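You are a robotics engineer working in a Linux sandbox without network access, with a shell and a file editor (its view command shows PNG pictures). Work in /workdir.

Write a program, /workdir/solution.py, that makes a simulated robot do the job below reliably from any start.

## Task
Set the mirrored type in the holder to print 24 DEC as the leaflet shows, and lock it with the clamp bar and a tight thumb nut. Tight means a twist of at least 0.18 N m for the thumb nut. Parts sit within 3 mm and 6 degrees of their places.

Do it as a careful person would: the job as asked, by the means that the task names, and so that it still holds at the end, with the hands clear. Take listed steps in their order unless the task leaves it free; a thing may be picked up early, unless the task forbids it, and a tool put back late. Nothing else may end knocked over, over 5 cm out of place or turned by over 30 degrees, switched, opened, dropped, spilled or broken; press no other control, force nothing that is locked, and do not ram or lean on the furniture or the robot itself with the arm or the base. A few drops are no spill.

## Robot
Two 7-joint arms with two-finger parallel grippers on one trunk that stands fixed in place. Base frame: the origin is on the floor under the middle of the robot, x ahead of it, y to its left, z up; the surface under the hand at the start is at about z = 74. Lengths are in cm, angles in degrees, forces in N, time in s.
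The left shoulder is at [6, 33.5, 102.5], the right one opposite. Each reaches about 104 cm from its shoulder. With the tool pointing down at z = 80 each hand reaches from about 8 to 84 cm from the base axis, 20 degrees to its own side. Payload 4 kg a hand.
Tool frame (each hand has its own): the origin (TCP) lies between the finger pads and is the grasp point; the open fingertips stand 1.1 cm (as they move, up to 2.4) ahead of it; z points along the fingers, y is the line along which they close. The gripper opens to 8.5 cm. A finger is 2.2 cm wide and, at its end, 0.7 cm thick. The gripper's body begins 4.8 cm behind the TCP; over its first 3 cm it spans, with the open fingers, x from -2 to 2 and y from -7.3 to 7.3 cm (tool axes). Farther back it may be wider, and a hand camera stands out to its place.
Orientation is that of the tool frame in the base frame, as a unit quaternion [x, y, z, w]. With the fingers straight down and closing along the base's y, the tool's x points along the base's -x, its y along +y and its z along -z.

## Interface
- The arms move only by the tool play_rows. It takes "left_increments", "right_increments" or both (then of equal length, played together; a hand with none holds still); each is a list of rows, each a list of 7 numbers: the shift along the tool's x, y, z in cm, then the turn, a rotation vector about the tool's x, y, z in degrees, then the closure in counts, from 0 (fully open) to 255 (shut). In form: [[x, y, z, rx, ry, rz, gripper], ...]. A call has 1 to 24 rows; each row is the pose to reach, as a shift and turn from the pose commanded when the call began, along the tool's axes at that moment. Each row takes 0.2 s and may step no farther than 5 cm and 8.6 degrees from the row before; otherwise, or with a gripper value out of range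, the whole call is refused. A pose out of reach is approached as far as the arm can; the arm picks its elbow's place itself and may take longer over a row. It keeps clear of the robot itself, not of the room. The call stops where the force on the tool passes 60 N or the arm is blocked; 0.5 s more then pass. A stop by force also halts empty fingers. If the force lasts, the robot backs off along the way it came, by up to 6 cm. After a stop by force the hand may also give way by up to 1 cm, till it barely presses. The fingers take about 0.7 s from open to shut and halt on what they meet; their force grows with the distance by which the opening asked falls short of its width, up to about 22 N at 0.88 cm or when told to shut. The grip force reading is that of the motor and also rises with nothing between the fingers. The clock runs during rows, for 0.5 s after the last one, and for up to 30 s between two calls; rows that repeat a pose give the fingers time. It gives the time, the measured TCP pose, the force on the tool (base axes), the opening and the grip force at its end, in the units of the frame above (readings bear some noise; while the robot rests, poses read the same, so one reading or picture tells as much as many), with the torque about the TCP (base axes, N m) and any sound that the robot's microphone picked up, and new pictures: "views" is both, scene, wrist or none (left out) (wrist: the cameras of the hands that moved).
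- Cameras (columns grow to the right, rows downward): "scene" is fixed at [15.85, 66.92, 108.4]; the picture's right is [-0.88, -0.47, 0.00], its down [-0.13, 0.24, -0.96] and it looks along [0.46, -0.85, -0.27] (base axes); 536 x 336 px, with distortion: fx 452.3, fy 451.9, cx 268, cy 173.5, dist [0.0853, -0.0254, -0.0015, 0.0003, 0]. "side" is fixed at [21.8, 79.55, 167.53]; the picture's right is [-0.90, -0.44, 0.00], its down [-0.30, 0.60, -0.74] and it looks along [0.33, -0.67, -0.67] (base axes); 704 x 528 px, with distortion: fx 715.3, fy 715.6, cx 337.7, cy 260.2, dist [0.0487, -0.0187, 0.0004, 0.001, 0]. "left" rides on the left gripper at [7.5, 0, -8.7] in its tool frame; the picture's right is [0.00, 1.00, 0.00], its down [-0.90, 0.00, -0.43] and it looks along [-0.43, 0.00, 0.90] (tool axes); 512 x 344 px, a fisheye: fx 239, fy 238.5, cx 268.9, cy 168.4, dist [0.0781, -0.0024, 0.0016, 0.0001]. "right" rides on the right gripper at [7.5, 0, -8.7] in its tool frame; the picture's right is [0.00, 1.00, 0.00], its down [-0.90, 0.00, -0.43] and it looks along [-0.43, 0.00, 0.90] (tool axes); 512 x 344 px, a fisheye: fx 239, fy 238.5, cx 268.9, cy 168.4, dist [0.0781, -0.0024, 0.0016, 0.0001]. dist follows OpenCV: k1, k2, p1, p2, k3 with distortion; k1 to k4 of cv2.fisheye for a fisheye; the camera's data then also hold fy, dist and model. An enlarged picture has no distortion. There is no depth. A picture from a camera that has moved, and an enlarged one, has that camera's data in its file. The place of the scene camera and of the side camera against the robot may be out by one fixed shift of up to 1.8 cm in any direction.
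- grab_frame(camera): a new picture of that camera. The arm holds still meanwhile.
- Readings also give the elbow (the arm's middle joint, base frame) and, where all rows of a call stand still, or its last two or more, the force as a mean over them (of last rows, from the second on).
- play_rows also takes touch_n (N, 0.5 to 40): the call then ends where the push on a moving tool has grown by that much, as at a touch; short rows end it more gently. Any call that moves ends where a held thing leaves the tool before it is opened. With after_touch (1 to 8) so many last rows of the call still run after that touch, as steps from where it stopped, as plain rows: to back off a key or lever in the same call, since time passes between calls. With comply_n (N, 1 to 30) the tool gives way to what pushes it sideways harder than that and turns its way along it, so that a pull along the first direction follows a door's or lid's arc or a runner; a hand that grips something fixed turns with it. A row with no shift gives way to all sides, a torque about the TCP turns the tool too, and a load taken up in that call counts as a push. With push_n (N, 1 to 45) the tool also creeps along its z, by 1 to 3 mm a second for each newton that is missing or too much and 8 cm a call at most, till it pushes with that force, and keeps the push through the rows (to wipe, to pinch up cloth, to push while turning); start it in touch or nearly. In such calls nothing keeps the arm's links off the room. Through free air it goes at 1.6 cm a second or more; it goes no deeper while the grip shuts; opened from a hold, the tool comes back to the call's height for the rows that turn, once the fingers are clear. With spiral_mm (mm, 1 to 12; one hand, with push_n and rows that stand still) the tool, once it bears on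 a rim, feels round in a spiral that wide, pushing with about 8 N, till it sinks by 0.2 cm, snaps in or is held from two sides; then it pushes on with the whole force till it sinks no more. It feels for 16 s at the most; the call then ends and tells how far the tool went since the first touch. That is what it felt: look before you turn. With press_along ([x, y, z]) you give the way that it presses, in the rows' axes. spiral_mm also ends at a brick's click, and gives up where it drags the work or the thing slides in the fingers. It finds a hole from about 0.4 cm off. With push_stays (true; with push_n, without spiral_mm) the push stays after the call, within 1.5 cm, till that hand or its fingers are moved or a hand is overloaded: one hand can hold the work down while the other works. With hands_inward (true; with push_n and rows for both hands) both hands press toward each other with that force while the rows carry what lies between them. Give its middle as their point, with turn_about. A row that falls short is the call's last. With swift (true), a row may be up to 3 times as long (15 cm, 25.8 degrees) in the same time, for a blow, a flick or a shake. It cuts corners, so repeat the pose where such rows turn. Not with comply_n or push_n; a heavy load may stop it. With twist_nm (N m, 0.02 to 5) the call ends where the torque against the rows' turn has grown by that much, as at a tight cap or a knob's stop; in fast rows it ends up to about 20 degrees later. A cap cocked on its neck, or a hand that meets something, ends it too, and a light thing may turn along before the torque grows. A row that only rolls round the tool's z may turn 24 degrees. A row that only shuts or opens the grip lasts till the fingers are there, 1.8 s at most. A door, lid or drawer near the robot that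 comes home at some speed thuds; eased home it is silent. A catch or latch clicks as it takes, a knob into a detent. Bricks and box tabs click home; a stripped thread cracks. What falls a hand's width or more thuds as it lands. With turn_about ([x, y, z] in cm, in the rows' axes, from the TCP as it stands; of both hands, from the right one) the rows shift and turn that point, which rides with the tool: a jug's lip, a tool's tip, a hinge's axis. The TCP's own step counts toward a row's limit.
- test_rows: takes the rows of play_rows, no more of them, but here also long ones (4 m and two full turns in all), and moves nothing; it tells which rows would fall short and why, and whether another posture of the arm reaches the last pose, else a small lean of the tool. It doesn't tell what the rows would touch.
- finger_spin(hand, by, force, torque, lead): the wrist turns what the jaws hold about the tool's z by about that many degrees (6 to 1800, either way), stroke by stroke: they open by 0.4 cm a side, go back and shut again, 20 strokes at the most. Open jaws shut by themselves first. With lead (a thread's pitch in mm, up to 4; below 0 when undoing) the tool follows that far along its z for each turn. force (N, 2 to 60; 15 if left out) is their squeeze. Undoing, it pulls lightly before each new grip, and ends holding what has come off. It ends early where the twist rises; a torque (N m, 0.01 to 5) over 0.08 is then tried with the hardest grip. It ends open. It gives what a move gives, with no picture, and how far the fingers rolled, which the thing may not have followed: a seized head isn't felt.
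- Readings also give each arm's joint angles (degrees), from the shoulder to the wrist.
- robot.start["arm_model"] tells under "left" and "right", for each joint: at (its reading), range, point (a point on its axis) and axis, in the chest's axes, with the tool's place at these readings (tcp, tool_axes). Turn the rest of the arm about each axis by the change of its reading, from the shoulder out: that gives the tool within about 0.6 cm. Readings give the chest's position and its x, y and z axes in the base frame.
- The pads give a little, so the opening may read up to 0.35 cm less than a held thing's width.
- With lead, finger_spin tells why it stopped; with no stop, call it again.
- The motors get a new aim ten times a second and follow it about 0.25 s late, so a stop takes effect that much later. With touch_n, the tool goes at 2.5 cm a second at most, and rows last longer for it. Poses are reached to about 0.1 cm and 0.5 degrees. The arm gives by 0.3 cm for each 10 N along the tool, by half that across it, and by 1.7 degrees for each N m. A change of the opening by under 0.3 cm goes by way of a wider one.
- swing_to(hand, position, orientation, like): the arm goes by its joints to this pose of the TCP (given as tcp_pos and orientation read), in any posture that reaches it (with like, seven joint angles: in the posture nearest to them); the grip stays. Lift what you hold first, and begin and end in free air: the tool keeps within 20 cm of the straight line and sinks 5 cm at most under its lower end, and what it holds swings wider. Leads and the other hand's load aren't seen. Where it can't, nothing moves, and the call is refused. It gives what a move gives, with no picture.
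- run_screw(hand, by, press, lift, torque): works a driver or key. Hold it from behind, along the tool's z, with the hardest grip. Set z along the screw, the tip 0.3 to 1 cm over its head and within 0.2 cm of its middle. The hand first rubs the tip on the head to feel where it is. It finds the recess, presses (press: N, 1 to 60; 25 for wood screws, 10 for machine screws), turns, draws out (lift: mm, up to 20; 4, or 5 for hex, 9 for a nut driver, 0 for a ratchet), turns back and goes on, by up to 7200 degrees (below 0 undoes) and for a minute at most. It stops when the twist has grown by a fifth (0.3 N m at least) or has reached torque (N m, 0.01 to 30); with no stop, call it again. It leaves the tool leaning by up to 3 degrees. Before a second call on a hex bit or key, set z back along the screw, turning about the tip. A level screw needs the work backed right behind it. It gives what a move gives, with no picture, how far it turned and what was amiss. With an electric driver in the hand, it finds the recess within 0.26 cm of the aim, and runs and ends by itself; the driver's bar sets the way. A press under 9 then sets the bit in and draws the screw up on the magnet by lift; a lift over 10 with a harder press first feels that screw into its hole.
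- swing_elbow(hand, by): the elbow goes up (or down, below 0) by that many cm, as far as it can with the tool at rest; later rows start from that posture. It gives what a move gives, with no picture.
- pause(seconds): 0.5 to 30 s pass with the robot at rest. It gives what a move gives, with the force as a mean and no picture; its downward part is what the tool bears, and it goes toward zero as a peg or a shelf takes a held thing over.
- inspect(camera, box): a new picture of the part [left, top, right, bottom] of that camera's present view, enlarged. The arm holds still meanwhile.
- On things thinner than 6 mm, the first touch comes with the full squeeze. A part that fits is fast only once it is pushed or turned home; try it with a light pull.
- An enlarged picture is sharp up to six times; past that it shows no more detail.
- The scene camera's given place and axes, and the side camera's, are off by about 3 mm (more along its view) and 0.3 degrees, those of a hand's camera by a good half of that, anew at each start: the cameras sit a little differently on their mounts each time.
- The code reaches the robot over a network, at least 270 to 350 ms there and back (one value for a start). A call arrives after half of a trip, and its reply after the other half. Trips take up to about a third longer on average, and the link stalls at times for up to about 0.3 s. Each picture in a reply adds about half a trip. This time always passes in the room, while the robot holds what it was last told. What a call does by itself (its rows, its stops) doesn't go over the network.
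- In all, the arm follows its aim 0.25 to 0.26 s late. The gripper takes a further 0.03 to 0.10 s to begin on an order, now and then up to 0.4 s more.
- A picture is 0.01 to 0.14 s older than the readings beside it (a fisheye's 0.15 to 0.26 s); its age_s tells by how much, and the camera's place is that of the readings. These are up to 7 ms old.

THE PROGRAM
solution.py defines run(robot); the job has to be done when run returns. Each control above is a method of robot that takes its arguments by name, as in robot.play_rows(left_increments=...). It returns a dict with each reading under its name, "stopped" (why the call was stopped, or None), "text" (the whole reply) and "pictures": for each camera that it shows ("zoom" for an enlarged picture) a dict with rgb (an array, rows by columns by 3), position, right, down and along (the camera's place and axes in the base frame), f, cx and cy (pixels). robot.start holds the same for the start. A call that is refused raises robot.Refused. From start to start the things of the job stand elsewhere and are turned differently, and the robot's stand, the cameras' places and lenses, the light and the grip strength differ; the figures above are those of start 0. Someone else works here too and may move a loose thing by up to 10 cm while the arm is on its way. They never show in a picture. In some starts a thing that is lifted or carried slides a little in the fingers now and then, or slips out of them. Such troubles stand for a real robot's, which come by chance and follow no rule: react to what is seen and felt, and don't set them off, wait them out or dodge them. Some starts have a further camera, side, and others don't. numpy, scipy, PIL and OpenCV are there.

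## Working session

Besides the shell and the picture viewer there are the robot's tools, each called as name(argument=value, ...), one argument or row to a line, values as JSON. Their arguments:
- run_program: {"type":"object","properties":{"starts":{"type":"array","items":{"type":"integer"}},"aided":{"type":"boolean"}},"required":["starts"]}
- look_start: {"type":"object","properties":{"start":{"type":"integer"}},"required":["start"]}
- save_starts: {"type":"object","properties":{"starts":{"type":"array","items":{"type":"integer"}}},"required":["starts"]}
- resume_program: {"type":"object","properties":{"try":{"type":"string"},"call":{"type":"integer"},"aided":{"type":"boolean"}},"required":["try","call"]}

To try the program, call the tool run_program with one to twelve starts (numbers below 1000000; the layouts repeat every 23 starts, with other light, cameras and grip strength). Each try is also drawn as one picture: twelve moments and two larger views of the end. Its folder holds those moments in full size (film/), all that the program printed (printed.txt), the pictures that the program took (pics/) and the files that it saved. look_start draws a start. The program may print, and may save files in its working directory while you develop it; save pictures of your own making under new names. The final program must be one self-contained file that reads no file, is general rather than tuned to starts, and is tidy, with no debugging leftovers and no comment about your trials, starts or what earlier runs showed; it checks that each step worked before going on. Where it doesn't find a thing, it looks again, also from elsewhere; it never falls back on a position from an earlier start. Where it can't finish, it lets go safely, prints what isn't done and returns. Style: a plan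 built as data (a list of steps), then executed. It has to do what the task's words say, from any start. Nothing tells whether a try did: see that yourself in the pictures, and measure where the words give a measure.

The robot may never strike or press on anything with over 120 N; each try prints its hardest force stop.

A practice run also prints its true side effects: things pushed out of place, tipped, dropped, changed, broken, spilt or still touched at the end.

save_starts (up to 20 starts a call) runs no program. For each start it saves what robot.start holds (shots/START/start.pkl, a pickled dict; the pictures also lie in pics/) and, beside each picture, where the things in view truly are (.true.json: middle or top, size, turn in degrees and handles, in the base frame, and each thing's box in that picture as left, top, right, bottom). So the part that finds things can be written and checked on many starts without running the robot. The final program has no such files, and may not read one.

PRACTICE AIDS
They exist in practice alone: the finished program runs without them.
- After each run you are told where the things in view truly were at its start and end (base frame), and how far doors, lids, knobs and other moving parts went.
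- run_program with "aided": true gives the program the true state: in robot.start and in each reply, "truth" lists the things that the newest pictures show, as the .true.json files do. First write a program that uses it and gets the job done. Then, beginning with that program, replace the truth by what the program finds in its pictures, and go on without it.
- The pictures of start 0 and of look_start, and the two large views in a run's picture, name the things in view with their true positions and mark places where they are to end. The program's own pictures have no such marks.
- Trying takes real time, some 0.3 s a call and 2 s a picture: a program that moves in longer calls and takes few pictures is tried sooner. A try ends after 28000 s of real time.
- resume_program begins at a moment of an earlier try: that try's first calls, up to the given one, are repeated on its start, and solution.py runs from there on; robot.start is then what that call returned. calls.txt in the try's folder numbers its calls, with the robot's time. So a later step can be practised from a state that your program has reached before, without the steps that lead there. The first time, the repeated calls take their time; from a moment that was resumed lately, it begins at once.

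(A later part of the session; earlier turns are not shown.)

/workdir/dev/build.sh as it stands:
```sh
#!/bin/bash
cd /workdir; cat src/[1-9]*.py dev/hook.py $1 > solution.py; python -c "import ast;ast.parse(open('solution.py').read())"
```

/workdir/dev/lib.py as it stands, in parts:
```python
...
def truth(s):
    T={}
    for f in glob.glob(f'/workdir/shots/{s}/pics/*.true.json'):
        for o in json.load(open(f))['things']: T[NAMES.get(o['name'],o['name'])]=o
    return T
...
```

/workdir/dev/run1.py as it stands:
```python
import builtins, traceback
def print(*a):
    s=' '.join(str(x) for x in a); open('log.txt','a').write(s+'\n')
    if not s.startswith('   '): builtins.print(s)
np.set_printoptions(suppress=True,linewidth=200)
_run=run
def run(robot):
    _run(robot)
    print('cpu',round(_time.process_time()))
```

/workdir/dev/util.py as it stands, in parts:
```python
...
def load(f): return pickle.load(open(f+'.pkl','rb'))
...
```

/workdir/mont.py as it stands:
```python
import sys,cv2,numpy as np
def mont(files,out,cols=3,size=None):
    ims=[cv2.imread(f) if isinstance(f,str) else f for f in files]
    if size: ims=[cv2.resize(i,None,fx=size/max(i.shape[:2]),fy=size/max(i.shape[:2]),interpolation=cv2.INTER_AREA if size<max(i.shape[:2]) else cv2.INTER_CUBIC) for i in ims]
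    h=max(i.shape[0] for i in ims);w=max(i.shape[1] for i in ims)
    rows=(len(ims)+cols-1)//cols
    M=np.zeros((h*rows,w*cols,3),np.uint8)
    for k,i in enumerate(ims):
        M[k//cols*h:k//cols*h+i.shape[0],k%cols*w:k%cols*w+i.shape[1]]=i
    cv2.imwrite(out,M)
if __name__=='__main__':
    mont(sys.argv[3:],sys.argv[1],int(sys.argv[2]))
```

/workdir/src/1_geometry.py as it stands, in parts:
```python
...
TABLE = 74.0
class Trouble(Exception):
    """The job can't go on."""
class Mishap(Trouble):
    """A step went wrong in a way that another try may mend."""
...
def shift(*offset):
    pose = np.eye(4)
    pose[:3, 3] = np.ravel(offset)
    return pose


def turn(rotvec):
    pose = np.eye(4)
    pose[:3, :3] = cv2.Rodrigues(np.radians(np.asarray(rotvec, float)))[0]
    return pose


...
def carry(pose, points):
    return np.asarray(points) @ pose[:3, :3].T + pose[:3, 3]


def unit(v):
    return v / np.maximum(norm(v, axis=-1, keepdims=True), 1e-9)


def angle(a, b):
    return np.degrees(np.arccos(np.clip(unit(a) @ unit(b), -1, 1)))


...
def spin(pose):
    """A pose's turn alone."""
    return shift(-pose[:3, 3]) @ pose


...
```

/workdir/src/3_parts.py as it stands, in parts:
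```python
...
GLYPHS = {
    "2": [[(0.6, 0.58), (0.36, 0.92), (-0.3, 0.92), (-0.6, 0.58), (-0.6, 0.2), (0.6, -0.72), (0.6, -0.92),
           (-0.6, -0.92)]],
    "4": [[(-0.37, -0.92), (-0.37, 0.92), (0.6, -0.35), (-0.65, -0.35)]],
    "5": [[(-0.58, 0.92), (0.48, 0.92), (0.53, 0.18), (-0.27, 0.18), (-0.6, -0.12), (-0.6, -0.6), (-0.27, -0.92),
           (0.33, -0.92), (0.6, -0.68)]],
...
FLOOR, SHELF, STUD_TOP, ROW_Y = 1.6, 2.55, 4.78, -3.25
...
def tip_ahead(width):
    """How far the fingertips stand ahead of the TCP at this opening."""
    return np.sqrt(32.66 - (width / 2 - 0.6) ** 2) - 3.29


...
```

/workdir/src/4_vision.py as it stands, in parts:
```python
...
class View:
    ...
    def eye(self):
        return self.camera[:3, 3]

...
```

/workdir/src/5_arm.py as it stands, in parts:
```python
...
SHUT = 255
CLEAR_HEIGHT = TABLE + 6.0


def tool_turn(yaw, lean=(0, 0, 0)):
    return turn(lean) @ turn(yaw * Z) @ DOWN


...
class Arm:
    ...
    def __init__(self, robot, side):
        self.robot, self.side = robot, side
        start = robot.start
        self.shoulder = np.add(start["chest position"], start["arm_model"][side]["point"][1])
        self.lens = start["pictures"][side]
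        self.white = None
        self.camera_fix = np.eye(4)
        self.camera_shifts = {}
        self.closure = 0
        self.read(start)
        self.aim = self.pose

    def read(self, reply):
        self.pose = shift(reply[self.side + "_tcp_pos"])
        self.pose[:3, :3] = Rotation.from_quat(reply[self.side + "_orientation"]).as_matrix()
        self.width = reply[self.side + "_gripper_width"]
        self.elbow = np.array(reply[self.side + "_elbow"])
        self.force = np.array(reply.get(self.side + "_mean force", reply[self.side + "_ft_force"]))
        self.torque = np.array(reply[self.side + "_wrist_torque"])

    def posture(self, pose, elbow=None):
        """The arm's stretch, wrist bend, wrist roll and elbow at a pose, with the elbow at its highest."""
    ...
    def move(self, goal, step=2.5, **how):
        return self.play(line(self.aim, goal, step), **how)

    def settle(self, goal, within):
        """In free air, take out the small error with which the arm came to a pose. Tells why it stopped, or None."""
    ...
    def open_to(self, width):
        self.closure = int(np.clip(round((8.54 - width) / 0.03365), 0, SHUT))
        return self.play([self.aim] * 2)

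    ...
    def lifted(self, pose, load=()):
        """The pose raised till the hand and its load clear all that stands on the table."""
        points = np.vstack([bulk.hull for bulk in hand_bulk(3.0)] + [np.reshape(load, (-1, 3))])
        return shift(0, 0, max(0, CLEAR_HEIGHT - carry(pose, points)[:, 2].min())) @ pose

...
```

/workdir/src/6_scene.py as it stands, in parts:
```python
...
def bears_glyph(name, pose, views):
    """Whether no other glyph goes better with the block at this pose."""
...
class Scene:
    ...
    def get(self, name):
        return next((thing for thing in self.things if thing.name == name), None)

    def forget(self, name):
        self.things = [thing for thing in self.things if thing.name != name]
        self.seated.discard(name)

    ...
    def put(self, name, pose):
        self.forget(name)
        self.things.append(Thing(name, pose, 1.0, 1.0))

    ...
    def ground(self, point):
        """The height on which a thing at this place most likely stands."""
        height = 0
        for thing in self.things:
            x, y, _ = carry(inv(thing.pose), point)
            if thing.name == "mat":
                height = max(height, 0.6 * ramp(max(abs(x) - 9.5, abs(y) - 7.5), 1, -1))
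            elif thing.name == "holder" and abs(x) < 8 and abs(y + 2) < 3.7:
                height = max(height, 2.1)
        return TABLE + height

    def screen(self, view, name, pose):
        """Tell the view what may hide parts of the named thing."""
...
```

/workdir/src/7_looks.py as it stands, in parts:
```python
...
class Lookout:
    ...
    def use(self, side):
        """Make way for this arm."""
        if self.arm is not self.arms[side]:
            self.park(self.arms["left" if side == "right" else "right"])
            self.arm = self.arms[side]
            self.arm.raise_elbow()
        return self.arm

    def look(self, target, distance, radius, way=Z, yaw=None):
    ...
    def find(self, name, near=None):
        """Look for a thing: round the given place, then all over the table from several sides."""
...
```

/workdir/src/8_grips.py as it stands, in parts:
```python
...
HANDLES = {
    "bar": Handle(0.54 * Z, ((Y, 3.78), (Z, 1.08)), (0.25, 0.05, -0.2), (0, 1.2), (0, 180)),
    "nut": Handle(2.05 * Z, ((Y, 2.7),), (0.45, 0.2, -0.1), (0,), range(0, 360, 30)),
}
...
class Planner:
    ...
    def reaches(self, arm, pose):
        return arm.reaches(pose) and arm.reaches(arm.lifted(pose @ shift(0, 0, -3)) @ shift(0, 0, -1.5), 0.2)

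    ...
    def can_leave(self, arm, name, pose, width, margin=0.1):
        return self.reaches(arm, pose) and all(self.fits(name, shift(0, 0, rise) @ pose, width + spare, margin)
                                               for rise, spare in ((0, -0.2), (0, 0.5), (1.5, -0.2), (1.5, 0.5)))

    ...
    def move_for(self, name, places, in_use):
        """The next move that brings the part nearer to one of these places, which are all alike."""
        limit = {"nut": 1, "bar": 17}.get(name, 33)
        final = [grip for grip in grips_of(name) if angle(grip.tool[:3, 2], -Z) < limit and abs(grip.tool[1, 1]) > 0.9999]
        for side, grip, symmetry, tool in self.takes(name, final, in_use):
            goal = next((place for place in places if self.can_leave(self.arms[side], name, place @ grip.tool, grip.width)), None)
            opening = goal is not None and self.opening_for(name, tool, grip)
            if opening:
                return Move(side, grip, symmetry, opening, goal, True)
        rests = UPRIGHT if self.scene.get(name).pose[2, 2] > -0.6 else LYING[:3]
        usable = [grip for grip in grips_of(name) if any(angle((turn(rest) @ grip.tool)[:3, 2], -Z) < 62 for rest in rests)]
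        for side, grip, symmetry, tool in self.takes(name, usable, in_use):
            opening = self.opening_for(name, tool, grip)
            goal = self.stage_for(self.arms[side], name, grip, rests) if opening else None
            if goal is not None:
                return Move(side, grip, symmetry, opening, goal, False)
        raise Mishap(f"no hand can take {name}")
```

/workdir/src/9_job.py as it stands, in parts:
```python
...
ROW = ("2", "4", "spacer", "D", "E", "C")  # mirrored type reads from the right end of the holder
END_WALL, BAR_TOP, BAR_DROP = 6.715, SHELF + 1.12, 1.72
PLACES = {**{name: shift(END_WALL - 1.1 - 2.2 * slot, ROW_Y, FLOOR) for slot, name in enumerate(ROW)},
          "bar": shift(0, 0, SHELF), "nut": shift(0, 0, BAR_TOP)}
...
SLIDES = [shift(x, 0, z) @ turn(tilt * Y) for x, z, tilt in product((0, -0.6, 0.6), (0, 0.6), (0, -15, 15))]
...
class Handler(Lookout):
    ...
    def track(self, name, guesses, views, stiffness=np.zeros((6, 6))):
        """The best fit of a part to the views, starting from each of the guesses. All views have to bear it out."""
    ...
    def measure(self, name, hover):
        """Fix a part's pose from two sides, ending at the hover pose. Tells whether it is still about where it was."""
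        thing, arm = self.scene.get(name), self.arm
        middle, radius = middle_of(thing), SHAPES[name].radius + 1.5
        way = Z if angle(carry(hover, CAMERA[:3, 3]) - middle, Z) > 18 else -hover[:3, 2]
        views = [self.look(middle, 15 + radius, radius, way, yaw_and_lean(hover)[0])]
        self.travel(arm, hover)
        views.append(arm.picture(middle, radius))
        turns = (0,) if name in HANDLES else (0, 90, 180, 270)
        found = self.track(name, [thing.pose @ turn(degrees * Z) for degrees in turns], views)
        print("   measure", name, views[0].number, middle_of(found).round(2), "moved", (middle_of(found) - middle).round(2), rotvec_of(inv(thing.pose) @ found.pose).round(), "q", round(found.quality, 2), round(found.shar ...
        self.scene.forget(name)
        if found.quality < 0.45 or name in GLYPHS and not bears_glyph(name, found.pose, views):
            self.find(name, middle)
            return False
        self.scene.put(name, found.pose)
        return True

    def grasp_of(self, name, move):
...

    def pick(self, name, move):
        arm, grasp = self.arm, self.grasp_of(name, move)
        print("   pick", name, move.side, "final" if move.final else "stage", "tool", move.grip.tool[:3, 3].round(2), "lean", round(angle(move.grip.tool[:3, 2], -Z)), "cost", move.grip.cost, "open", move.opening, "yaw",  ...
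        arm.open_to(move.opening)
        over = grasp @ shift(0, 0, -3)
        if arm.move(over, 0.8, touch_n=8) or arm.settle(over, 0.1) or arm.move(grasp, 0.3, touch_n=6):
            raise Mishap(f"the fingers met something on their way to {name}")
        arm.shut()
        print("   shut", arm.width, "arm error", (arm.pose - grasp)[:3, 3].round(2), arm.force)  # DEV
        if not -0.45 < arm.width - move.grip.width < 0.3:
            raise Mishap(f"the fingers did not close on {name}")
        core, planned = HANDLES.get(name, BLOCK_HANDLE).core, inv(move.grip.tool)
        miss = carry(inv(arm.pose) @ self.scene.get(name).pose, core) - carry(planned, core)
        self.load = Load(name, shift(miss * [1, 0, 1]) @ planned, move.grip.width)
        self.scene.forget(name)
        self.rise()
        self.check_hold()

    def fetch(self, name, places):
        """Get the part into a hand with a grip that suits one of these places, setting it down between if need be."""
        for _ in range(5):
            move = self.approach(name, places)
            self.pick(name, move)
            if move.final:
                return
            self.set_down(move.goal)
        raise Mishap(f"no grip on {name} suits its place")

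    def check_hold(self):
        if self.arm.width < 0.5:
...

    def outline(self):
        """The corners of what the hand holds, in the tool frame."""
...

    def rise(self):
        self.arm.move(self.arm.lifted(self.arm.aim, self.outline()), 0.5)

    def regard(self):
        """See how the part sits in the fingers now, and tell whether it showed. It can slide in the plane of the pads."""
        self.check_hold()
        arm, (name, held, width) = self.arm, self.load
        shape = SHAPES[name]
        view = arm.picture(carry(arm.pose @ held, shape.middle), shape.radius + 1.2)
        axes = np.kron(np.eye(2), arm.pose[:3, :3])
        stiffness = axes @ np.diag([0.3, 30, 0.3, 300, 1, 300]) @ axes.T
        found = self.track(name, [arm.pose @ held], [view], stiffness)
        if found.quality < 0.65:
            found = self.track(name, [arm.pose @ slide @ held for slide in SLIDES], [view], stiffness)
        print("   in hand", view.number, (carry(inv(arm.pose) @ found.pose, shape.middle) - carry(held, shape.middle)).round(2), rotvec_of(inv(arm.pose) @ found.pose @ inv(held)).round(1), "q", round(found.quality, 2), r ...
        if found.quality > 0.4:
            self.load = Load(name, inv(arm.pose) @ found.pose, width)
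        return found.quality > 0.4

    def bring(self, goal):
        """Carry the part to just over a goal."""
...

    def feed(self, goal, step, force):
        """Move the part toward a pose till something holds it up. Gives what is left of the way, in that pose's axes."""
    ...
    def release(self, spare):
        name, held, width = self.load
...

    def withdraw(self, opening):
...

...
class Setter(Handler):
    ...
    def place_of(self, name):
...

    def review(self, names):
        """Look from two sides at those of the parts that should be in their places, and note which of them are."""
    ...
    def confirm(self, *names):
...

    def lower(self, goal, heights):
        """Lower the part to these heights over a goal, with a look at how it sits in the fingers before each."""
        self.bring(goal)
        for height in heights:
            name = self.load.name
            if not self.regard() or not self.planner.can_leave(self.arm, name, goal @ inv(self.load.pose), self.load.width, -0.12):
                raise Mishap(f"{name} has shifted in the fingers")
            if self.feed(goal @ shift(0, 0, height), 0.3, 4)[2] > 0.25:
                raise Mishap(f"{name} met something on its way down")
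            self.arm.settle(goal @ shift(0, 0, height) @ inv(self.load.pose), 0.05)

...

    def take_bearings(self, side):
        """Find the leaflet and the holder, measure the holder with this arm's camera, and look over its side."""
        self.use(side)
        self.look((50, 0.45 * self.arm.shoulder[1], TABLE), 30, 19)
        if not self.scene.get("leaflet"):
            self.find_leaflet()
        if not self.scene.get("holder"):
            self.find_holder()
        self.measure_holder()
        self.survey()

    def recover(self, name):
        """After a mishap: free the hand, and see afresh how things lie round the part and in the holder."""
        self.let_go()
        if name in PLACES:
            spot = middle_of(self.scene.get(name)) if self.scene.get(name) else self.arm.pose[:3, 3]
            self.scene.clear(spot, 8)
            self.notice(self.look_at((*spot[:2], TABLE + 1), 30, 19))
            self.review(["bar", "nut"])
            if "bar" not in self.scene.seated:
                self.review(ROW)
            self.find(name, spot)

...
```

```bash
cd /workdir; d=$(ls -d runs/* | tail -1); sed -n '/measure 2/,$p' $d/log.txt | grep -v glyph | cut -c1-1700
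```

```text
   measure 2 41 [52.15 -6.52 75.45] moved [-0.01 -0.01 -0.05] [ 0. -0.  0.] q 0.9 1.0
   pick 2 right final tool [0.   0.   3.69] lean 0 cost 0 open 4.4 yaw -145 [54. 46.  6.]
   settle [0.01 0.15 0.07] [ 0.1 -0.1 -0.2]
   settle [ 0.02 -0.12 -0.07] [ 0.1  0.  -0.2]
   settle [-0.06 -0.01  0.08] [ 0.1 -0.1 -0.2]
   shut 2.37 arm error [-0.01  0.05 -0.06] [-0.18 -0.08 -0.05]
   in hand 43 [0.02 0.   0.01] [-0.   1.1 -0. ] q 0.89 0.88 w 2.37
   feed [ 5.26 -3.25  5.  ] left [-0.05  0.03  0.04] F [-0.1 -0.  -0.3] None
   settle [-0.02 -0.07 -0.04] [ 0.3  0.2 -0.2]
   settle [ 0.09 -0.04 -0.07] [ 0.3  0.2 -0.2]
   settle [-0.06  0.02  0.06] [ 0.3  0.2 -0.2]
   settle [-0.05  0.01 -0.05] [ 0.3  0.2 -0.2]
   in hand 44 [ 0.01 -0.   -0.01] [ 0.  -0.3 -0. ] q 0.89 0.88 w 2.37
   feed [ 5.26 -3.25  2.9 ] left [ 0.01 -0.01 -0.12] F [-0.5  0.2 -0.4] None
   settle [0.02 0.02 0.12] [-0.1  0.2 -0.2]
   settle [-0.03 -0.02 -0.08] [-0.1  0.2 -0.2]
   feed [ 5.26 -3.25  1.3 ] left [0.07 0.09 0.25] F [-0.1 -0.5  2.2] None
   feed [ 5.82 -3.17  1.59] left [-0.27  0.   -0.04] F [-0.8 -0.  -0.1] stopped in row 7 (right hand):
   feed [ 5.82 -3.17  1.59] left [-0.27  0.01 -0.03] F [-3.6 -0.2  0.4] None
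   seat 2 45 [ 0. -0. -0.] [0.  0.1 0.1] miss 0.01 q 0.9 0.83
   measure 4 47 [ 52.17 -36.83  75.4 ] moved [-0.02  0.02 -0.11] [ 0.  0. -0.] q 0.9 1.0
   pick 4 right final tool [-0.25  0.    3.69] lean 0 cost 2 open 4.4 yaw 65 [  47.   36. -111.]
   settle [ 0.06 -0.    0.01] [-0.1 -0.   0.1]
   shut 2.4 arm error [-0.04  0.05 -0.04] [-0.27  0.12  0.26]
   in hand 49 [-0.05  0.   -0.05] [-0.   0.7  0. ] q 0.82 0.9 w 2.4
   feed [ 3.06 -3.25  5.  ] left [ 0.06 -0.1  -0.02] F [-0.2  1.3  0.2] None
   settle [0.12 0.05 0.02] [ 0.2  0.2 -0.1]
   settle [ 0.03 -0.   -0.05] [ 0.2  0.2 -0.1]
   in hand 50 [-0.  0. -0.] [-0.   0.2  0. ] q 0.82 0.91 w 2.4
   feed [ 3.06 -3.25  2.9 ] left [-0.04 -0.03 -0.01] F [-0.3  0.1  0. ] None
   settle [ 0.02 -0.03  0.01] [-0.1 -0.2 -0.1]
   feed [ 3.06 -3.25  1.3 ] left [-0.04  0.06  0.25] F [-0.2 -0.5  3.4] None
   feed [ 3.61 -3.19  1.59] left [-0.26 -0.02 -0.02] F [-1.7  0.3 -0.6] stopped in row 7 (right hand):
   feed [ 3.61 -3.19  1.59] left [-0.27 -0.   -0.01] F [-1.8  0.4  0.3] stopped in row 3 (right hand):
   seat 4 51 [-0.04  0.07 -0.02] [-0.2  0.3  0.1] miss 0.08 q 0.93 0.53
   measure spacer 53 [ 73.75 -18.07  75.  ] moved [-0.04 -0.04 -0.19] [ 1. -1. -1.] q 0.83 1.0
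   pick spacer right stage tool [0.   0.36 3.93] lean 8 cost 6 open 4.2 yaw 172 [ 66.  58. -23.]
   settle [-0.05  0.07 -0.02] [-0.1  0.1  0. ]
   shut 2.2 arm error [ 0.1   0.03 -0.06] [0.14 0.01 0.04]
   in hand 55 [ 0.    0.   -0.04] [ 0.  -0.9  0. ] q 0.74 0.96 w 2.2
   feed [  8.2  -11.83   0.6 ] left [-0.03 -0.03 -0.21] F [-0.1  0.4 -0.2] None
   feed [  8.2  -11.83  -0.6 ] left [-0.04 -0.06  0.43] F [0.1 0.6 0.5] stopped in row 7 (right hand):
   feed [  8.2  -11.83  -0.6 ] left [-0.05 -0.05  0.43] F [-0.7 -0.   0.3] stopped in row 2 (right hand):
   measure spacer 56 [49.96 -5.96 75.14] moved [-0.06 -0.03  0.11] [ 0. -2. -0.] q 0.84 1.0
   pick spacer right final tool [-0.25  0.    3.69] lean 0 cost 2 open 4.4 yaw -157 [54. 47. -8.]
   settle [ 0.03 -0.03 -0.06] [ 0.  -0.1  0.2]
   shut 2.35 arm error [ 0.01 -0.01  0.17] [0.08 0.17 0.14]
   in hand 58 [0.04 0.   0.03] [ 0.   3.1 -0. ] q 0.89 0.86 w 2.35
   feed [ 0.86 -3.25  5.  ] left [0.1  0.04 0.15] F [-0.5 -0.4  0. ] None
   settle [-0.05  0.1  -0.15] [-0.1 -0.2  0.1]
   settle [-0.01  0.01  0.06] [-0.1 -0.2  0.1]
   in hand 59 [-0.01  0.    0.01] [ 0.   0.3 -0. ] q 0.92 0.86 w 2.35
   feed [ 0.86 -3.25  2.9 ] left [ 0.02 -0.05  0.05] F [ 0.2 -0.2  0.1] None
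   settle [ 0.04  0.01 -0.05] [ 0.1 -0.   0.1]
   feed [ 0.86 -3.25  1.3 ] left [-0.   -0.02  0.22] F [-0.7 -0.5  2.7] None
   feed [ 1.41 -3.26  1.56] left [-0.21  0.   -0.03] F [-0.9  1.1  0.4] stopped in row 7 (right hand):
   feed [ 1.41 -3.26  1.56] left [-0.2   0.01 -0.03] F [-1.5  1.1  0.5] stopped in row 3 (right hand):
   seat spacer 60 [-0.02 -0.04 -0.1 ] [ 0.2  0.1 -0.1] miss 0.11 q 0.91 1.0
   measure D 62 [78.47 21.96 75.46] moved [-0.03  0.05 -0.05] [-0.  0. -0.] q 0.81 1.0
   pick D left final tool [-0.6   0.    3.88] lean 8 cost 8 open 4.4 yaw 95 [ 72.  82. -80.]
   settle [-0.09 -0.19 -0.1 ] [-0.2  0.2 -0.4]
   settle [ 0.07  0.01 -0.07] [-0.2  0.2 -0.4]
   shut 2.38 arm error [-0.06 -0.02  0.12] [-0.22  0.08  0.15]
   in hand 64 [ 0.03  0.   -0.04] [-0.   0.5  0. ] q 0.84 0.92 w 2.38
   feed [-1.34 -3.25  5.  ] left [-0.06 -0.02  0.08] F [-0.   0.1 -0.2] None
   settle [ 0.03 -0.08 -0.07] [ 0.2  0.  -0.4]
   settle [-0.02  0.07 -0.02] [-0.   0.5  0.1]
   settle [ 0.03  0.   -0.01] [-0.3 -0.2  0.1]
   in hand 65 [ 0.01  0.   -0.01] [-0.  -0.1 -0. ] q 0.87 0.93 w 2.38
   feed [-1.34 -3.25  2.9 ] left [ 0.02  0.04 -0.03] F [0.3 0.5 0.1] None
   settle [-0.05  0.04  0.03] [-0.3 -0.2  0.1]
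   feed [-1.34 -3.25  1.3 ] left [-0.01  0.02  0.33] F [-0.5 -0.1  3.8] None
   feed [-0.79 -3.21  1.66] left [-0.23  0.01 -0.04] F [-0.5 -0.1  2.2] stopped in row 7 (left hand): 
   feed [-0.79 -3.21  1.66] left [-0.23  0.02 -0.04] F [-1.5  0.5  0.2] stopped in row 3 (left hand): 
   seat D 66 [-0.06  0.05  0.02] [-0.   0.  -0.1] miss 0.06 q 0.8 0.65
   measure E 68 [73.45  1.1  75.5 ] moved [ 0.    0.04 -0.01] [-0. -0. -0.] q 0.0 1.0
   seen 71 E [67.4  3.2 75.5] 0.8 1.0
   measure E 72 [67.48  3.21 75.51] moved [0.04 0.03 0.01] [ 0. -0.  0.] q 0.86 1.0
   pick E left final tool [-0.25  0.    4.19] lean 0 cost 14 open 3.5999999999999996 yaw 105 [ 68.  71. -49.]
   settle [0.07 0.03 0.07] [-0.2 -0.6  0.1]
   settle [0.02 0.   0.  ] [-0.   0.   0.1]
   shut 2.42 arm error [ 0.01 -0.02 -0.05] [-0.03 -0.06  0.24]
   in hand 74 [-0.01  0.    0.01] [0.  0.4 0. ] q 0.86 0.92 w 2.42
   feed [-3.54 -3.25  5.  ] left [ 0.03  0.03 -0.13] F [ 0.3 -0.6 -0.4] None
   settle [-0.01  0.02  0.13] [0.  0.3 0.1]
   settle [ 0.04 -0.1   0.04] [0.1 0.4 0.1]
   settle [-0.02  0.    0.01] [0.1 0.4 0.1]
   in hand 75 [-0.    0.    0.01] [0.  0.1 0. ] q 0.84 0.92 w 2.42
   feed [-3.54 -3.25  2.9 ] left [ 0.08  0.13 -0.1 ] F [ 0.3  0.6 -0.1] None
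   settle [-0.11  0.06  0.1 ] [0.2 0.3 0.2]
   settle [ 0.08  0.01 -0.07] [0.3 0.4 0.2]
   settle [-0.06  0.08 -0.12] [-0.2 -0.4  0.1]
   settle [ 0.05 -0.09  0.05] [ 0.   0.3 -0.5]
   feed [-3.54 -3.25  1.3 ] left [0.02 0.09 0.28] F [-0.9 -0.2  0.6] stopped in row 11 (left hand):
   feed [-3.54 -3.25  1.3 ] left [0.02 0.06 0.27] F [0.4 1.2 2.5] None
   feed [-2.99 -3.19  1.61] left [-0.22 -0.04 -0.02] F [-1.1 -0.   1.6] stopped in row 7 (left hand): 
   feed [-2.99 -3.19  1.61] left [-0.22 -0.01 -0.02] F [-1.3  0.4  0.8] stopped in row 3 (left hand): 
   seat E 76 [-0.06  0.05  0.01] [0.4 0.  0. ] miss 0.06 q 0.89 0.54
   measure C 78 [63.74 -8.01 75.53] moved [0.   0.03 0.03] [ 0.  0. -1.] q 0.87 1.0
   pick C left final tool [-0.25  0.    3.69] lean 0 cost 2 open 4.4 yaw 109 [ 71.  77. -35.]
   settle [0.16 0.07 0.03] [ 0.  -0.   0.1]
   settle [ 0.02  0.01 -0.05] [0.1 0.1 0.1]
   shut 2.39 arm error [-0.01  0.03 -0.  ] [0.14 0.41 0.12]
   in hand 80 [0.01 0.   0.01] [-0.   0.5  0. ] q 0.8 0.87 w 2.39
   feed [-5.74 -3.25  5.  ] left [-0.01  0.09 -0.08] F [-0.5 -0.2 -0.2] None
   settle [-0.11 -0.02  0.08] [ 0.1 -0.3  0.2]
   settle [-0.03  0.03  0.03] [ 0.1 -0.3  0.2]
   in hand 81 [-0.    0.    0.01] [-0.  0.  0.] q 0.81 0.87 w 2.39
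   feed [-5.74 -3.25  2.9 ] left [ 0.06 -0.11  0.08] F [-0.1 -0.7 -1. ] None
   settle [ 0.09  0.06 -0.08] [ 0.1 -0.3  0.2]
   settle [-0.04  0.02 -0.01] [ 0.1 -0.3  0.2]
   settle [-0.04 -0.21 -0.01] [ 0.1 -0.3  0.2]
   settle [-0.04 -0.05  0.07] [ 0.1 -0.3  0.2]
   settle [-0.05 -0.05 -0.04] [ 0.1 -0.3  0.2]
   settle [ 0.04 -0.   -0.04] [ 0.1 -0.3  0.2]
   feed [-5.51 -3.25  1.3 ] left [ 0.01 -0.02  0.3 ] F [-0.9  1.   2.1] stopped in row 11 (left hand):
   feed [-5.51 -3.25  1.3 ] left [ 0.02 -0.01  0.29] F [-0.7 -1.2  5.9] None
   feed [-5.18 -3.25  1.63] left [-0.24  0.   -0.03] F [-1.7  1.6  0.4] stopped in row 5 (left hand): 
   feed [-5.18 -3.25  1.63] left [-0.23  0.   -0.03] F [-1.5  1.5  1. ] stopped in row 2 (left hand): 
   seat C 82 [-0.06 -0.03 -0.  ] [ 0.1 -0.  -0.1] miss 0.06 q 0.89 0.56
   seat 2 84 [-0.03 -0.02 -0.02] [ 0.2 -0.  -0. ] miss 0.03 q 0.85 1.0
   seat 4 84 [-0.05  0.07  0.01] [ 0.3 -0.   0. ] miss 0.07 q 0.84 0.58
   seat spacer 84 [-0.05 -0.01  0.02] [0.2 0.1 0.2] miss 0.05 q 0.91 0.5
   seat D 84 [-0.05  0.07  0.  ] [ 0.2 -0.  -0.1] miss 0.07 q 0.71 0.64
   seat E 84 [0.   0.05 0.01] [ 0.3 -0.   0.1] miss 0.05 q 0.64 0.54
   seat C 84 [-0.06 -0.02 -0.  ] [ 0.3 -0.1  0.1] miss 0.07 q 0.8 0.55
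   measure bar 86 [72.71 13.71 74.55] moved [ 0.01  0.04 -0.  ] [ 0.  1. -0.] q 0.9 1.0
   pick bar left stage tool [0.91 0.14 2.71] lean 9 cost 34 open 5.779999999999999 yaw 85 [ 68.  66. -72.]
   settle [0.05 0.19 0.09] [0.1 0.  0.4]
   settle [ 0.07 -0.06  0.11] [0.1 0.  0.4]
   shut 3.85 arm error [ 0.05  0.12 -0.06] [0.14 0.21 0.31]
   in hand 88 [-0.02 -0.    0.06] [-0.  -0.8 -0.1] q 0.92 0.91 w 3.85
   feed [  8.48 -20.71   0.6 ] left [ 0.3  -0.05  0.01] F [-0.8 -1.  -4.6] None
   feed [  8.48 -20.71  -0.6 ] left [0.28 0.05 0.58] F [-0.2 -0.6 -1.6] stopped in row 7 (left hand): 
   feed [  8.48 -20.71  -0.6 ] left [0.26 0.04 0.58] F [-0.4 -0.8 -0.9] stopped in row 3 (left hand): 
   measure bar 89 [40.84 -5.82 74.56] moved [-0.01 -0.04  0.03] [-0.  0. -0.] q 0.85 1.0
   pick bar left final tool [1.2  0.   2.57] lean 0 cost 2 open 5.779999999999999 yaw 116 [ 54.  44. -15.]
   settle [-0.06 -0.08  0.03] [-0.2 -0.1  0.1]
   shut 3.79 arm error [ 0.04 -0.08  0.04] [0.11 0.13 0.23]
   in hand 91 [ 0.02 -0.    0.03] [ 0.  -0.4 -0. ] q 0.88 0.65 w 3.79
   feed [-0.    0.    5.67] left [ 0.09  0.08 -0.09] F [ 0.5  0.1 -4.6] None
   settle [-0.08  0.1   0.09] [-0.2 -0.3  0.3]
   settle [-0.04  0.01 -0.02] [ 0.4  0.  -0.2]
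   settle [ 0.06  0.09 -0.01] [-0.3  0.2 -0.2]
   settle [-0.03 -0.05  0.04] [ 0.2 -0.1  0.3]
   in hand 92 [0.   0.   0.01] [ 0. -0. -0.] q 0.86 0.65 w 3.79
   feed [-0.    0.    5.07] left [-0.06  0.    0.02] F [-0.   0.1 -4.9] None
   settle [ 0.01 -0.06 -0.03] [ 0.1 -0.1  0.4]
   settle [-0.01 -0.05 -0.04] [ 0.1 -0.1  0.4]
   settle [0.07 0.08 0.14] [ 0.1 -0.2  0.2]
   settle [-0.02 -0.11 -0.12] [ 0.1 -0.1  0.4]
   feed [-0.    0.    3.87] left [0.05 0.06 0.12] F [-1.3 -0.2 -2.2] None
   seat bar 93 [ 0.02 -0.05  0.07] [-0.1 -0.2  0.2] miss 0.09 q 0.83 0.99
   measure nut 95 [46.65  0.89 75.3 ] moved [-0.    0.09 -0.05] [ 3.  1. -0.] q 0.81 1.0
   pick nut left final tool [0.   0.   3.98] lean 0 cost 0 open 4.7 yaw 77 [ 53.  46. -62.]
   settle [ 0.01  0.03 -0.02] [ 0.3 -0.3  0.2]
   settle [-0.02 -0.02 -0.02] [-0.   0.2  0.2]
   shut 2.66 arm error [-0.    0.14 -0.1 ] [ 0.07  0.11 -0.28]
   in hand 97 [-0.01  0.    0.01] [0.  1.2 0. ] q 0.66 0.94 w 2.66
   feed [-0.    0.    5.68] left [-0.08  0.12  0.06] F [-0.2  0.4 -0.7] None
   settle [ 0.03 -0.15 -0.06] [0.  0.3 0.1]
   settle [-0.01 -0.06  0.04] [0.  0.3 0.1]
   settle [0.01 0.07 0.01] [0.  0.3 0.1]
   settle [-0.11  0.05 -0.01] [0.2 0.4 0.2]
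   in hand 98 [ 0.02  0.   -0.01] [0.  1.5 0. ] q 0.68 0.89 w 2.66
   feed [-0.    0.    5.18] left [-0.03  0.01  0.04] F [0.1 0.4 0.4] None
   settle [ 0.   -0.02 -0.04] [-0.1 -0.3 -0.3]
   feed [-0.    0.    3.98] left [-0.07  0.    0.27] F [-0.2 -0.4  0.6] stopped in row 11 (left hand):
   feed [-0.    0.    3.98] left [-0.08  0.01  0.27] F [-0.2  0.2  1. ] stopped in row 3 (left hand): 
   in hand 99 [ 0.03  0.   -0.01] [ 0.   1.7 -0. ] q 0.63 0.88 w 2.66
   t: 667.9
left_tcp_pos: [61.78, 2.4, 81.95]
left_orientation: [0.175, 0.984, 0.019, -0.022]
left_ft_force: [-0.8, 0.1, -0.1]
left_mean force: [-0.08, -0.23, 0.28]
left_wrist_torque: [0.01, -0.02, 0.02]
left_gripper_width: 4.15
left_grip_force: 0.0
left_joint angles: [17.6, 62.8, -32.9, 51.6, 30.8, 75.8, 155.9]
left_elbow: [41.81, 22.46, 122.13]
right_tcp_pos: [42.11, -38.06, 100.0]
right_orientation: [0.708, 0.707, 0.001, -0.001]
right_ft_force: [-0.5, 0.6, 0.1]
right_mean force: [0.16, 0.05, 0.16]
right_wrist_torque: [-0.01, 0.01, 0.0]
right_gripper_width: 8.53
right_grip_force: 0.0
right_joint angles: [-11.5, 10.8, -3.8, 103.4, 0.7, 65.8, 97.4]
right_elbow: [13.94, -35.12, 144.22]
chest position: [-0.01, 0.01, 102.48]
chest axes: [[1.0, 0.0, 0.0], [0.0, 1.0, 0.0], [0.0, 0.0, 1.0]]
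fingers rolled: 890.0
strokes: 6 None ['stopped', 'text', 't', 'left_tcp_pos', 'left_orientation', 'left_ft_force', 'left_mean force', 'left_wrist_torque', 'left_gripper_width', 'left_grip_force', 'left_joint angles', 'left_elbow', 'right_tcp_pos', 'right_orientation', 'right_ft_force', 'right_mean force', 'right_wrist_torque', 'right_gripper_width', 'right_grip_force', 'right_joint angles', 'right_elbow', 'chest position', 'chest axes', 'fingers rolled', 'strokes', 'pictures']
   [0.08 0.06 7.95]
   t: 740.0
left_tcp_pos: [61.77, 2.4, 81.72]
left_orientation: [0.178, 0.983, 0.023, -0.023]
left_ft_force: [-0.1, 0.4, 0.4]
left_mean force: [-0.05, -0.03, 0.06]
left_wrist_torque: [0.01, 0.0, 0.02]
left_gripper_width: 4.15
left_grip_force: 0.0
left_joint angles: [17.4, 63.5, -34.5, 51.3, 32.8, 76.4, 155.4]
left_elbow: [41.91, 22.46, 121.44]
right_tcp_pos: [42.11, -38.06, 100.0]
right_orientation: [0.708, 0.707, 0.001, -0.001]
right_ft_force: [0.3, -0.7, -0.2]
right_mean force: [-0.03, 0.09, -0.06]
right_wrist_torque: [-0.02, -0.02, -0.02]
right_gripper_width: 8.53
right_grip_force: 0.0
right_joint angles: [-11.5, 10.8, -3.8, 103.4, 0.7, 65.8, 97.4]
right_elbow: [13.94, -35.12, 144.22]
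chest position: [-0.01, 0.01, 102.48]
chest axes: [[1.0, 0.0, 0.0], [0.0, 1.0, 0.0], [0.0, 0.0, 1.0]]
fingers rolled: 900.0
strokes: 6 None ['stopped', 'text', 't', 'left_tcp_pos', 'left_orientation', 'left_ft_force', 'left_mean force', 'left_wrist_torque', 'left_gripper_width', 'left_grip_force', 'left_joint angles', 'left_elbow', 'right_tcp_pos', 'right_orientation', 'right_ft_force', 'right_mean force', 'right_wrist_torque', 'right_gripper_width', 'right_grip_force', 'right_joint angles', 'right_elbow', 'chest position', 'chest axes', 'fingers rolled', 'strokes', 'pictures']
   [0.08 0.05 7.72]
   t: 791.0
left_tcp_pos: [61.72, 2.41, 81.73]
left_orientation: [0.996, -0.082, -0.023, -0.024]
left_ft_force: [-0.2, 0.1, 0.2]
left_mean force: [0.15, 0.27, 0.05]
left_wrist_torque: [0.0, 0.01, -0.01]
left_gripper_width: 4.15
left_grip_force: 0.1
left_joint angles: [30.7, 59.2, 3.6, 52.0, -1.8, 72.4, -18.7]
left_elbow: [37.54, 14.9, 123.85]
right_tcp_pos: [42.11, -38.06, 100.0]
right_orientation: [0.708, 0.707, 0.001, -0.001]
right_ft_force: [-0.8, 0.5, -0.1]
right_mean force: [-0.16, 0.0, -0.03]
right_wrist_torque: [0.01, 0.01, 0.04]
right_gripper_width: 8.53
right_grip_force: 0.1
right_joint angles: [-11.5, 10.8, -3.8, 103.4, 0.7, 65.8, 97.4]
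right_elbow: [13.94, -35.12, 144.22]
chest position: [-0.01, 0.01, 102.48]
chest axes: [[1.0, 0.0, 0.0], [0.0, 1.0, 0.0], [0.0, 0.0, 1.0]]
fingers rolled: 399.0
strokes: 5
stopped: the twist at the wrist rose to the torque asked for the twist at the wrist rose to the torque asked for ['stopped', 'text', 't', 'left_tcp_pos', 'left_orientation', 'left_ft_force', 'left_mean force', 'left_wrist_torque', 'left_gripper_width', 'left_grip_force', 'left_joint angles', 'left_elbow', 'right_tcp_pos', 'right_orientation', 'right_ft_force', 'right_mean force', 'right_wrist_torque', 'right_gripper_width', 'right_grip_force', 'right_joint angles', 'right_elbow', 'chest position', 'chest axes', 'fingers rolled', 'strokes', 'pictures']
   [0.07 0.   7.73]
   t: 803.3
left_tcp_pos: [61.73, 2.43, 81.74]
left_orientation: [0.993, -0.113, -0.023, -0.019]
left_ft_force: [0.1, 0.3, -0.5]
left_mean force: [0.06, 0.01, -0.16]
left_wrist_torque: [-0.01, 0.02, 0.01]
left_gripper_width: 4.15
left_grip_force: 0.0
left_joint angles: [30.1, 59.0, 2.6, 52.5, -1.3, 71.9, -15.3]
left_elbow: [37.6, 15.41, 124.36]
right_tcp_pos: [42.11, -38.06, 100.0]
right_orientation: [0.708, 0.707, 0.001, -0.001]
right_ft_force: [0.0, -0.2, -0.2]
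right_mean force: [-0.18, 0.19, 0.06]
right_wrist_torque: [0.02, 0.0, -0.03]
right_gripper_width: 8.53
right_grip_force: 0.0
right_joint angles: [-11.5, 10.8, -3.8, 103.4, 0.7, 65.8, 97.4]
right_elbow: [13.94, -35.12, 144.22]
chest position: [-0.01, 0.01, 102.48]
chest axes: [[1.0, 0.0, 0.0], [0.0, 1.0, 0.0], [0.0, 0.0, 1.0]]
fingers rolled: 1.0
strokes: 2
stopped: the twist at the wrist rose to the torque asked for the twist at the wrist rose to the torque asked for ['stopped', 'text', 't', 'left_tcp_pos', 'left_orientation', 'left_ft_force', 'left_mean force', 'left_wrist_torque', 'left_gripper_width', 'left_grip_force', 'left_joint angles', 'left_elbow', 'right_tcp_pos', 'right_orientation', 'right_ft_force', 'right_mean force', 'right_wrist_torque', 'right_gripper_width', 'right_grip_force', 'right_joint angles', 'right_elbow', 'chest position', 'chest axes', 'fingers rolled', 'strokes', 'pictures']
   [0.05 0.01 7.74]
Stopping: end of test.
Not done: tighten the thumb nut; take the left hand clear; take the right hand clear.
cpu 70
```

```bash
cd /workdir/dev; python - <<'E'
from lib import *
for s in range(12):
    T=truth(s); st=pickle.load(open(f'../shots/{s}/start.pkl','rb'))
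    o=T.get('A') or T.get('N'); c=np.array(o['centre'])
    if 'A' not in T: c[1]-=12
    print(s,(c+[6.4,-19,0]).round(1)[:2],st['chest position'],st['arm_model']['left']['point'][1],st['arm_model']['right']['point'][1], [ (n,T[n]['tilt']) for n in T if T[n].get('tilt',0)>3])
print(st['arm_model']['left'])
E
```

```text
0 [61.7  2.5] [0.01, 0.0, 102.47] [5.98, 33.54, 0.0] [5.74, -33.47, 0.0] [('spacer', 12)]
1 [61.7 12.5] [0.0, -0.0, 102.48] [6.09, 33.53, 0.0] [6.32, -33.43, 0.0] [('spacer', 16)]
2 [66.7  7.5] [0.01, 0.01, 102.48] [5.9, 33.53, 0.0] [5.95, -33.54, 0.0] [('spacer', 9)]
3 [66.7  2.5] [0.01, 0.02, 102.48] [5.67, 33.42, 0.0] [5.97, -33.54, 0.0] [('D', 17)]
4 [71.7 -7.5] [0.01, 0.01, 102.46] [5.72, 33.46, 0.0] [5.72, -33.46, 0.0] [('D', 90), ('spacer', 20)]
5 [66.7 -2.5] [0.01, -0.01, 102.48] [5.81, 33.5, 0.0] [5.97, -33.54, 0.0] []
6 [61.7  2.5] [-0.01, 0.01, 102.48] [5.97, 33.54, 0.0] [5.75, -33.47, 0.0] []
7 [61.7  2.5] [0.01, 0.01, 102.48] [5.62, 33.38, 0.0] [6.0, -33.54, 0.0] []
8 [66.7 -2.5] [0.0, 0.01, 102.48] [5.93, 33.53, 0.0] [5.74, -33.47, 0.0] []
9 [61.7 12.5] [0.0, -0.0, 102.47] [6.25, 33.48, 0.0] [6.38, -33.38, 0.0] []
10 [61.7  2.5] [-0.01, 0.0, 102.48] [5.64, 33.4, 0.0] [5.92, -33.53, 0.0] []
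11 [61.7 12.5] [0.0, -0.0, 102.47] [5.61, 33.37, 0.0] [6.02, -33.54, 0.0] [('2', 15), ('4', 16)]
{'at': [-46.63, 39.57, -94.47, 86.95, 39.63, 95.13, 135.08], 'range': [[-175.0, 175.0], [-126.0, 126.0], [-175.0, 175.0], [2.0, 145.0], [-175.0, 175.0], [-117.0, 117.0], [-175.0, 175.0]], 'point': [[6.0, 33.0, -12.84], [5.61, 33.37, 0.0], [14.35, 43.55, 16.22], [23.18, 52.97, 32.84], [37.52, 38.0, 35.13], [44.98, 30.55, 36.09], [44.99, 30.52, 19.35]], 'axis': [[0.0, 0.0, -1.0], [-0.7269, 0.6867, 0.0], [0.4374, 0.463, 0.7709], [0.5844, 0.5052, -0.635], [0.7058, -0.7026, 0.0905], [0.7055, 0.7087, 0.0003], [0.001, -0.0006, -1.0]], 'slides': [False, False, False, False, False, False, False], 'tcp': [45.0, 30.51, 5.14], 'tool_axes': [[-1.0, -0.0008, -0.001], [-0.0008, 1.0, -0.0006], [0.001, -0.0006, -1.0]]}
```

```bash
cd /workdir; python - <<'E'
s=open('src/9_job.py').read()
# in-hand look: firm first, loose only if clearly better
i=s.index('        axes = np.kron'); j=s.index('        print("   in hand"')
s=s[:i]+'''        axes = np.kron(np.eye(2), arm.pose[:3, :3])
        firm, loose = (axes @ np.diag([give, 30, give, 300, 20 * give, 300]) @ axes.T for give in (3, 0.1))
        found = self.track(name, [arm.pose @ held], [view], firm)
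        slid = self.track(name, [arm.pose @ slide @ held for slide in SLIDES[:1 if found.quality > 0.65 else None]], [view], loose)
        print("   firm/loose", round(found.quality, 2), round(slid.quality, 2))  # DEV
        if slid.quality > found.quality + 0.08:
            found = slid
'''+s[j:]
s=s.replace('''        found = self.track(name, [thing.pose @ turn(degrees * Z) for degrees in turns], views)
''','''        for rises in ((0,), (-1.4, -0.7, 0.7, 1.4, 2.1)):
            found = self.track(name, [shift(rise * Z) @ thing.pose @ turn(degrees * Z) for rise in rises for degrees in turns], views)
            if found.quality > 0.5:
                break
''')
s=s.replace("if found.quality < 0.45 or name in GLYPHS and not bears_glyph(name, found.pose, views):","if found.quality < 0.5 or name in GLYPHS and not bears_glyph(name, found.pose, views):")
s=s.replace('''        self.scene.forget(name)
        self.rise()
        self.check_hold()
''','''        self.scene.forget(name)
        stopped = self.rise()
        self.check_hold()
        if stopped and arm.force[2] < -10:
            self.release(0.6)
            raise Mishap(f"{name} is stuck where it lies")
''')
s=s.replace('''        self.arm.move(self.arm.lifted(self.arm.aim, self.outline()), 0.5)
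''','''        return self.arm.move(self.arm.lifted(self.arm.aim, self.outline()), 0.5, touch_n=20)
''')
i=s.index('    def lower'); j=s.index('    def take_bearings')
s=s[:i]+'''    def hover(self, goal, within):
        """Put the part at a pose in free air, after a look at how it sits in the fingers."""
        name, width = self.load.name, self.load.width
        if not self.regard() or not self.planner.can_leave(self.arm, name, goal @ inv(self.load.pose), width, -0.12):
            raise Mishap(f"{name} has shifted in the fingers")
        if norm(self.feed(goal, 0.3, 4)) > 0.4 or self.arm.settle(goal @ inv(self.load.pose), within):
            raise Mishap(f"{name} met something on its way down")

    def insert(self, goal, height, depth):
        """From this height lower the part to a goal, and on by up to this depth. If it catches, lift it and try again."""
        for _ in range(3):
            self.hover(goal @ shift(0, 0, height), 0.06)
            if self.feed(goal @ shift(0, 0, -depth), 0.12, 5)[2] < depth + 0.25:
                return
            self.feed(goal @ shift(0, 0, height), 0.3, 10)
        raise Mishap(f"{self.load.name} did not go into its place")

    def set_type(self, name):
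        """Lower a block into the channel a little short of its place, then slide it up to its neighbour."""
        place = self.place_of(name)
        self.fetch(name, [place])
        self.bring(place @ shift(-0.35, 0, 0))
        self.hover(place @ shift(-0.35, 0, 3.4), 0.1)
        if name == ROW[-1]:
            self.hover(place @ shift(-0.35, 0, 1.3), 0.15)
        self.insert(place @ shift(-0.12 if name == ROW[-1] else -0.35, 0, 0), 1.3, 0.3)
        here = shift(self.arm.pose[:3, 3] + 0.04 * Z) @ spin(self.arm.aim) @ self.load.pose
        self.feed(here @ shift(0.2 - (inv(place) @ here)[0, 3], 0, 0), 0.1, 3)
        self.release(0.5)
        self.confirm(name)

    def set_bar(self, name):
        """Thread the bar onto the stud as far as the fingers clear the type, and let it slide down onto its pins."""
        self.confirm(*ROW)
        entry = self.place_of(name) @ shift(0, 0, BAR_DROP)
        self.fetch(name, [entry])
        self.bring(entry)
        self.insert(entry, 0.85, 0.4)
        self.release(0.6)
        self.confirm(name)

    def is_on_stud(self, name):
        miss = inv(self.place_of(name)) @ self.scene.get(name).pose
        return norm(miss[:2, 3]) < 0.35 and angle(miss[:3, 2], Z) < 12

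    def set_nut(self, name):
        """Put the nut on the stud, take a new, upright grip on it and spin it down till it is tight."""
        for arm in self.arms.values():
            arm.headroom = STUD_TOP + 3.0
        self.find(name)
        entries = [self.holder @ shift(0, 0, THREAD_TOP) @ turn(degrees * Z) for degrees in HANDLES[name].symmetries]
        if not self.is_on_stud(name):
            entry = self.fetch(name, entries)
            self.bring(entry)
            self.insert(entry, 0.9, 0.3)
            self.release(1.0)
        side, grasp = self.planner.spinning_grasp(entries[0], self.arm.side)
        arm = self.use(side)
        if not self.measure(name, arm.lifted(grasp @ shift(0, 0, -3))) or not self.is_on_stud(name):
            raise Mishap("the nut is not on the stud")
        height = np.clip((inv(self.holder) @ self.scene.get(name).pose)[2, 3], BAR_TOP, THREAD_TOP)
        self.reach(name, shift(0, 0, height - THREAD_TOP) @ grasp, 4.4)
        tight = self.tighten()
        self.withdraw(4.4)
        self.scene.put(name, self.place_of(name))
        if not tight:
            raise Mishap("the nut did not get tight")
        self.confirm(name)

    def tighten(self):
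        """Spin the nut till two tries running meet the full twist. Tells whether they did."""
        arm, firm = self.arm, 0
        for _ in range(7):
            reply = self.robot.finger_spin(hand=arm.side, by=900, torque=TWIST, lead=1.0)
            arm.read(reply)
            arm.aim = arm.pose
            print("   spin", reply["fingers rolled"], reply["strokes"], reply["stopped"], (inv(self.holder) @ arm.pose)[:3, 3].round(2))  # DEV
            firm = firm + 1 if "to the torque asked" in (reply["stopped"] or "") else 0
            if firm > 1 and reply["fingers rolled"] < 45:
                return True
        return False

'''+s[j:]
s=s.replace('''        arm.open_to(move.opening)
        over = grasp @ shift(0, 0, -3)
        if arm.move(over, 0.8, touch_n=8) or arm.settle(over, 0.1) or arm.move(grasp, 0.3, touch_n=6):
            raise Mishap(f"the fingers met something on their way to {name}")
''','''        self.reach(name, grasp, move.opening)
''')
s=s.replace('''    def pick(self, name, move):''','''    def reach(self, name, grasp, opening):
        """From just above, bring the open fingers round a part."""
        arm, over = self.arm, grasp @ shift(0, 0, -3)
        arm.open_to(opening)
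        if arm.move(over, 0.8, touch_n=8) or arm.settle(over, 0.08) or arm.move(grasp, 0.3, touch_n=6):
            raise Mishap(f"the fingers met something on their way to {name}")

    def pick(self, name, move):''')
s=s.replace('''            if move.final:
                return
''','''            if move.final:
                return move.goal
''')
s=s.replace('''"""Get the part into a hand with a grip that suits one of these places, setting it down between if need be."""''','''"""Get the part into a hand, by way of free spots if need be, with a grip that suits one of the places. Gives it."""''')
s=s.replace('''END_WALL, BAR_TOP, BAR_DROP = 6.715, SHELF + 1.12, 1.72
''','''END_WALL, BAR_TOP, THREAD_TOP = 6.715, SHELF + 1.12, STUD_TOP - 0.53
BAR_DROP = 1.72  # how high the type keeps the fingers, and so the bar, over the bar's place
TWIST = 0.25  # N m, with a margin over the 0.18 that counts as tight
''')
s=s.replace('''            self.review(["bar", "nut"])
            if "bar" not in self.scene.seated:
                self.review(ROW)
''','''            for names in (["bar"], ROW):
                if "bar" not in self.scene.seated:
                    self.review(names)
''')
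open('src/9_job.py','w').write(s)

s=open('src/8_grips.py').read()
s=s.replace('''limit = {"nut": 1, "bar": 17}.get(name, 33)''','''limit = 17 if name in HANDLES else 33''')
s=s.replace('''            goal = next((place for place in places if self.can_leave(self.arms[side], name, place @ grip.tool, grip.width)), None)
''','''            arm = self.arms[side]
            handiest = sorted(places, key=lambda place: abs(arm.posture(place @ grip.tool)[2]))
            goal = next((place for place in handiest if self.can_leave(arm, name, place @ grip.tool, grip.width)), None)
''')
s+='''
    def spinning_grasp(self, pose, in_use):
        """The arm, and the grasp as near the vertical as it can reach, for turning the nut at this pose."""
        handle = HANDLES["nut"]
        head = carry(pose, handle.core)
        for lean, side in product((0, 2, 4, 6), sorted(self.arms, key=lambda side: side != in_use)):
            arm = self.arms[side]
            outward = np.cross(unit((head - arm.shoulder) * [1, 1, 0]), Z)
            grasps = [shift(head) @ tool_turn(yaw, lean * outward) @ shift(0, 0, handle.depths[0] - tip_ahead(2.7))
                      for yaw in range(0, 360, 30)]
            grasp = min(grasps, key=lambda grasp: abs(arm.posture(grasp)[2]))
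            if self.reaches(arm, grasp):
                return side, grasp
        raise Trouble("no hand reaches the stud")
'''
open('src/8_grips.py','w').write(s)

s=open('src/5_arm.py').read()
s=s.replace("CLEAR_HEIGHT = TABLE + 6.0\n","")
s=s.replace("        self.closure = 0\n","        self.closure = 0\n        self.headroom = STUD_TOP + 1.2\n")
s=s.replace("max(0, CLEAR_HEIGHT - carry","max(0, TABLE + self.headroom - carry")
open('src/5_arm.py','w').write(s)

s=open('src/6_scene.py').read()
s=s.replace('''            elif thing.name == "holder" and abs(x) < 8 and abs(y + 2) < 3.7:
                height = max(height, 2.1)
''','''            elif thing.name == "holder" and abs(x) < 8 and abs(y + 2) < 3.7:
                height = max(height, FLOOR if abs(y - ROW_Y) < 1 else SHELF)
            elif thing.name == "bar" and "bar" in self.seated and abs(x) < 6.6 and abs(y) < 1.9:
                height = max(height, SHELF + 1.4)
''')
open('src/6_scene.py','w').write(s)
E
dev/build.sh "dev/run1.py"
```

```text
(no output)
```

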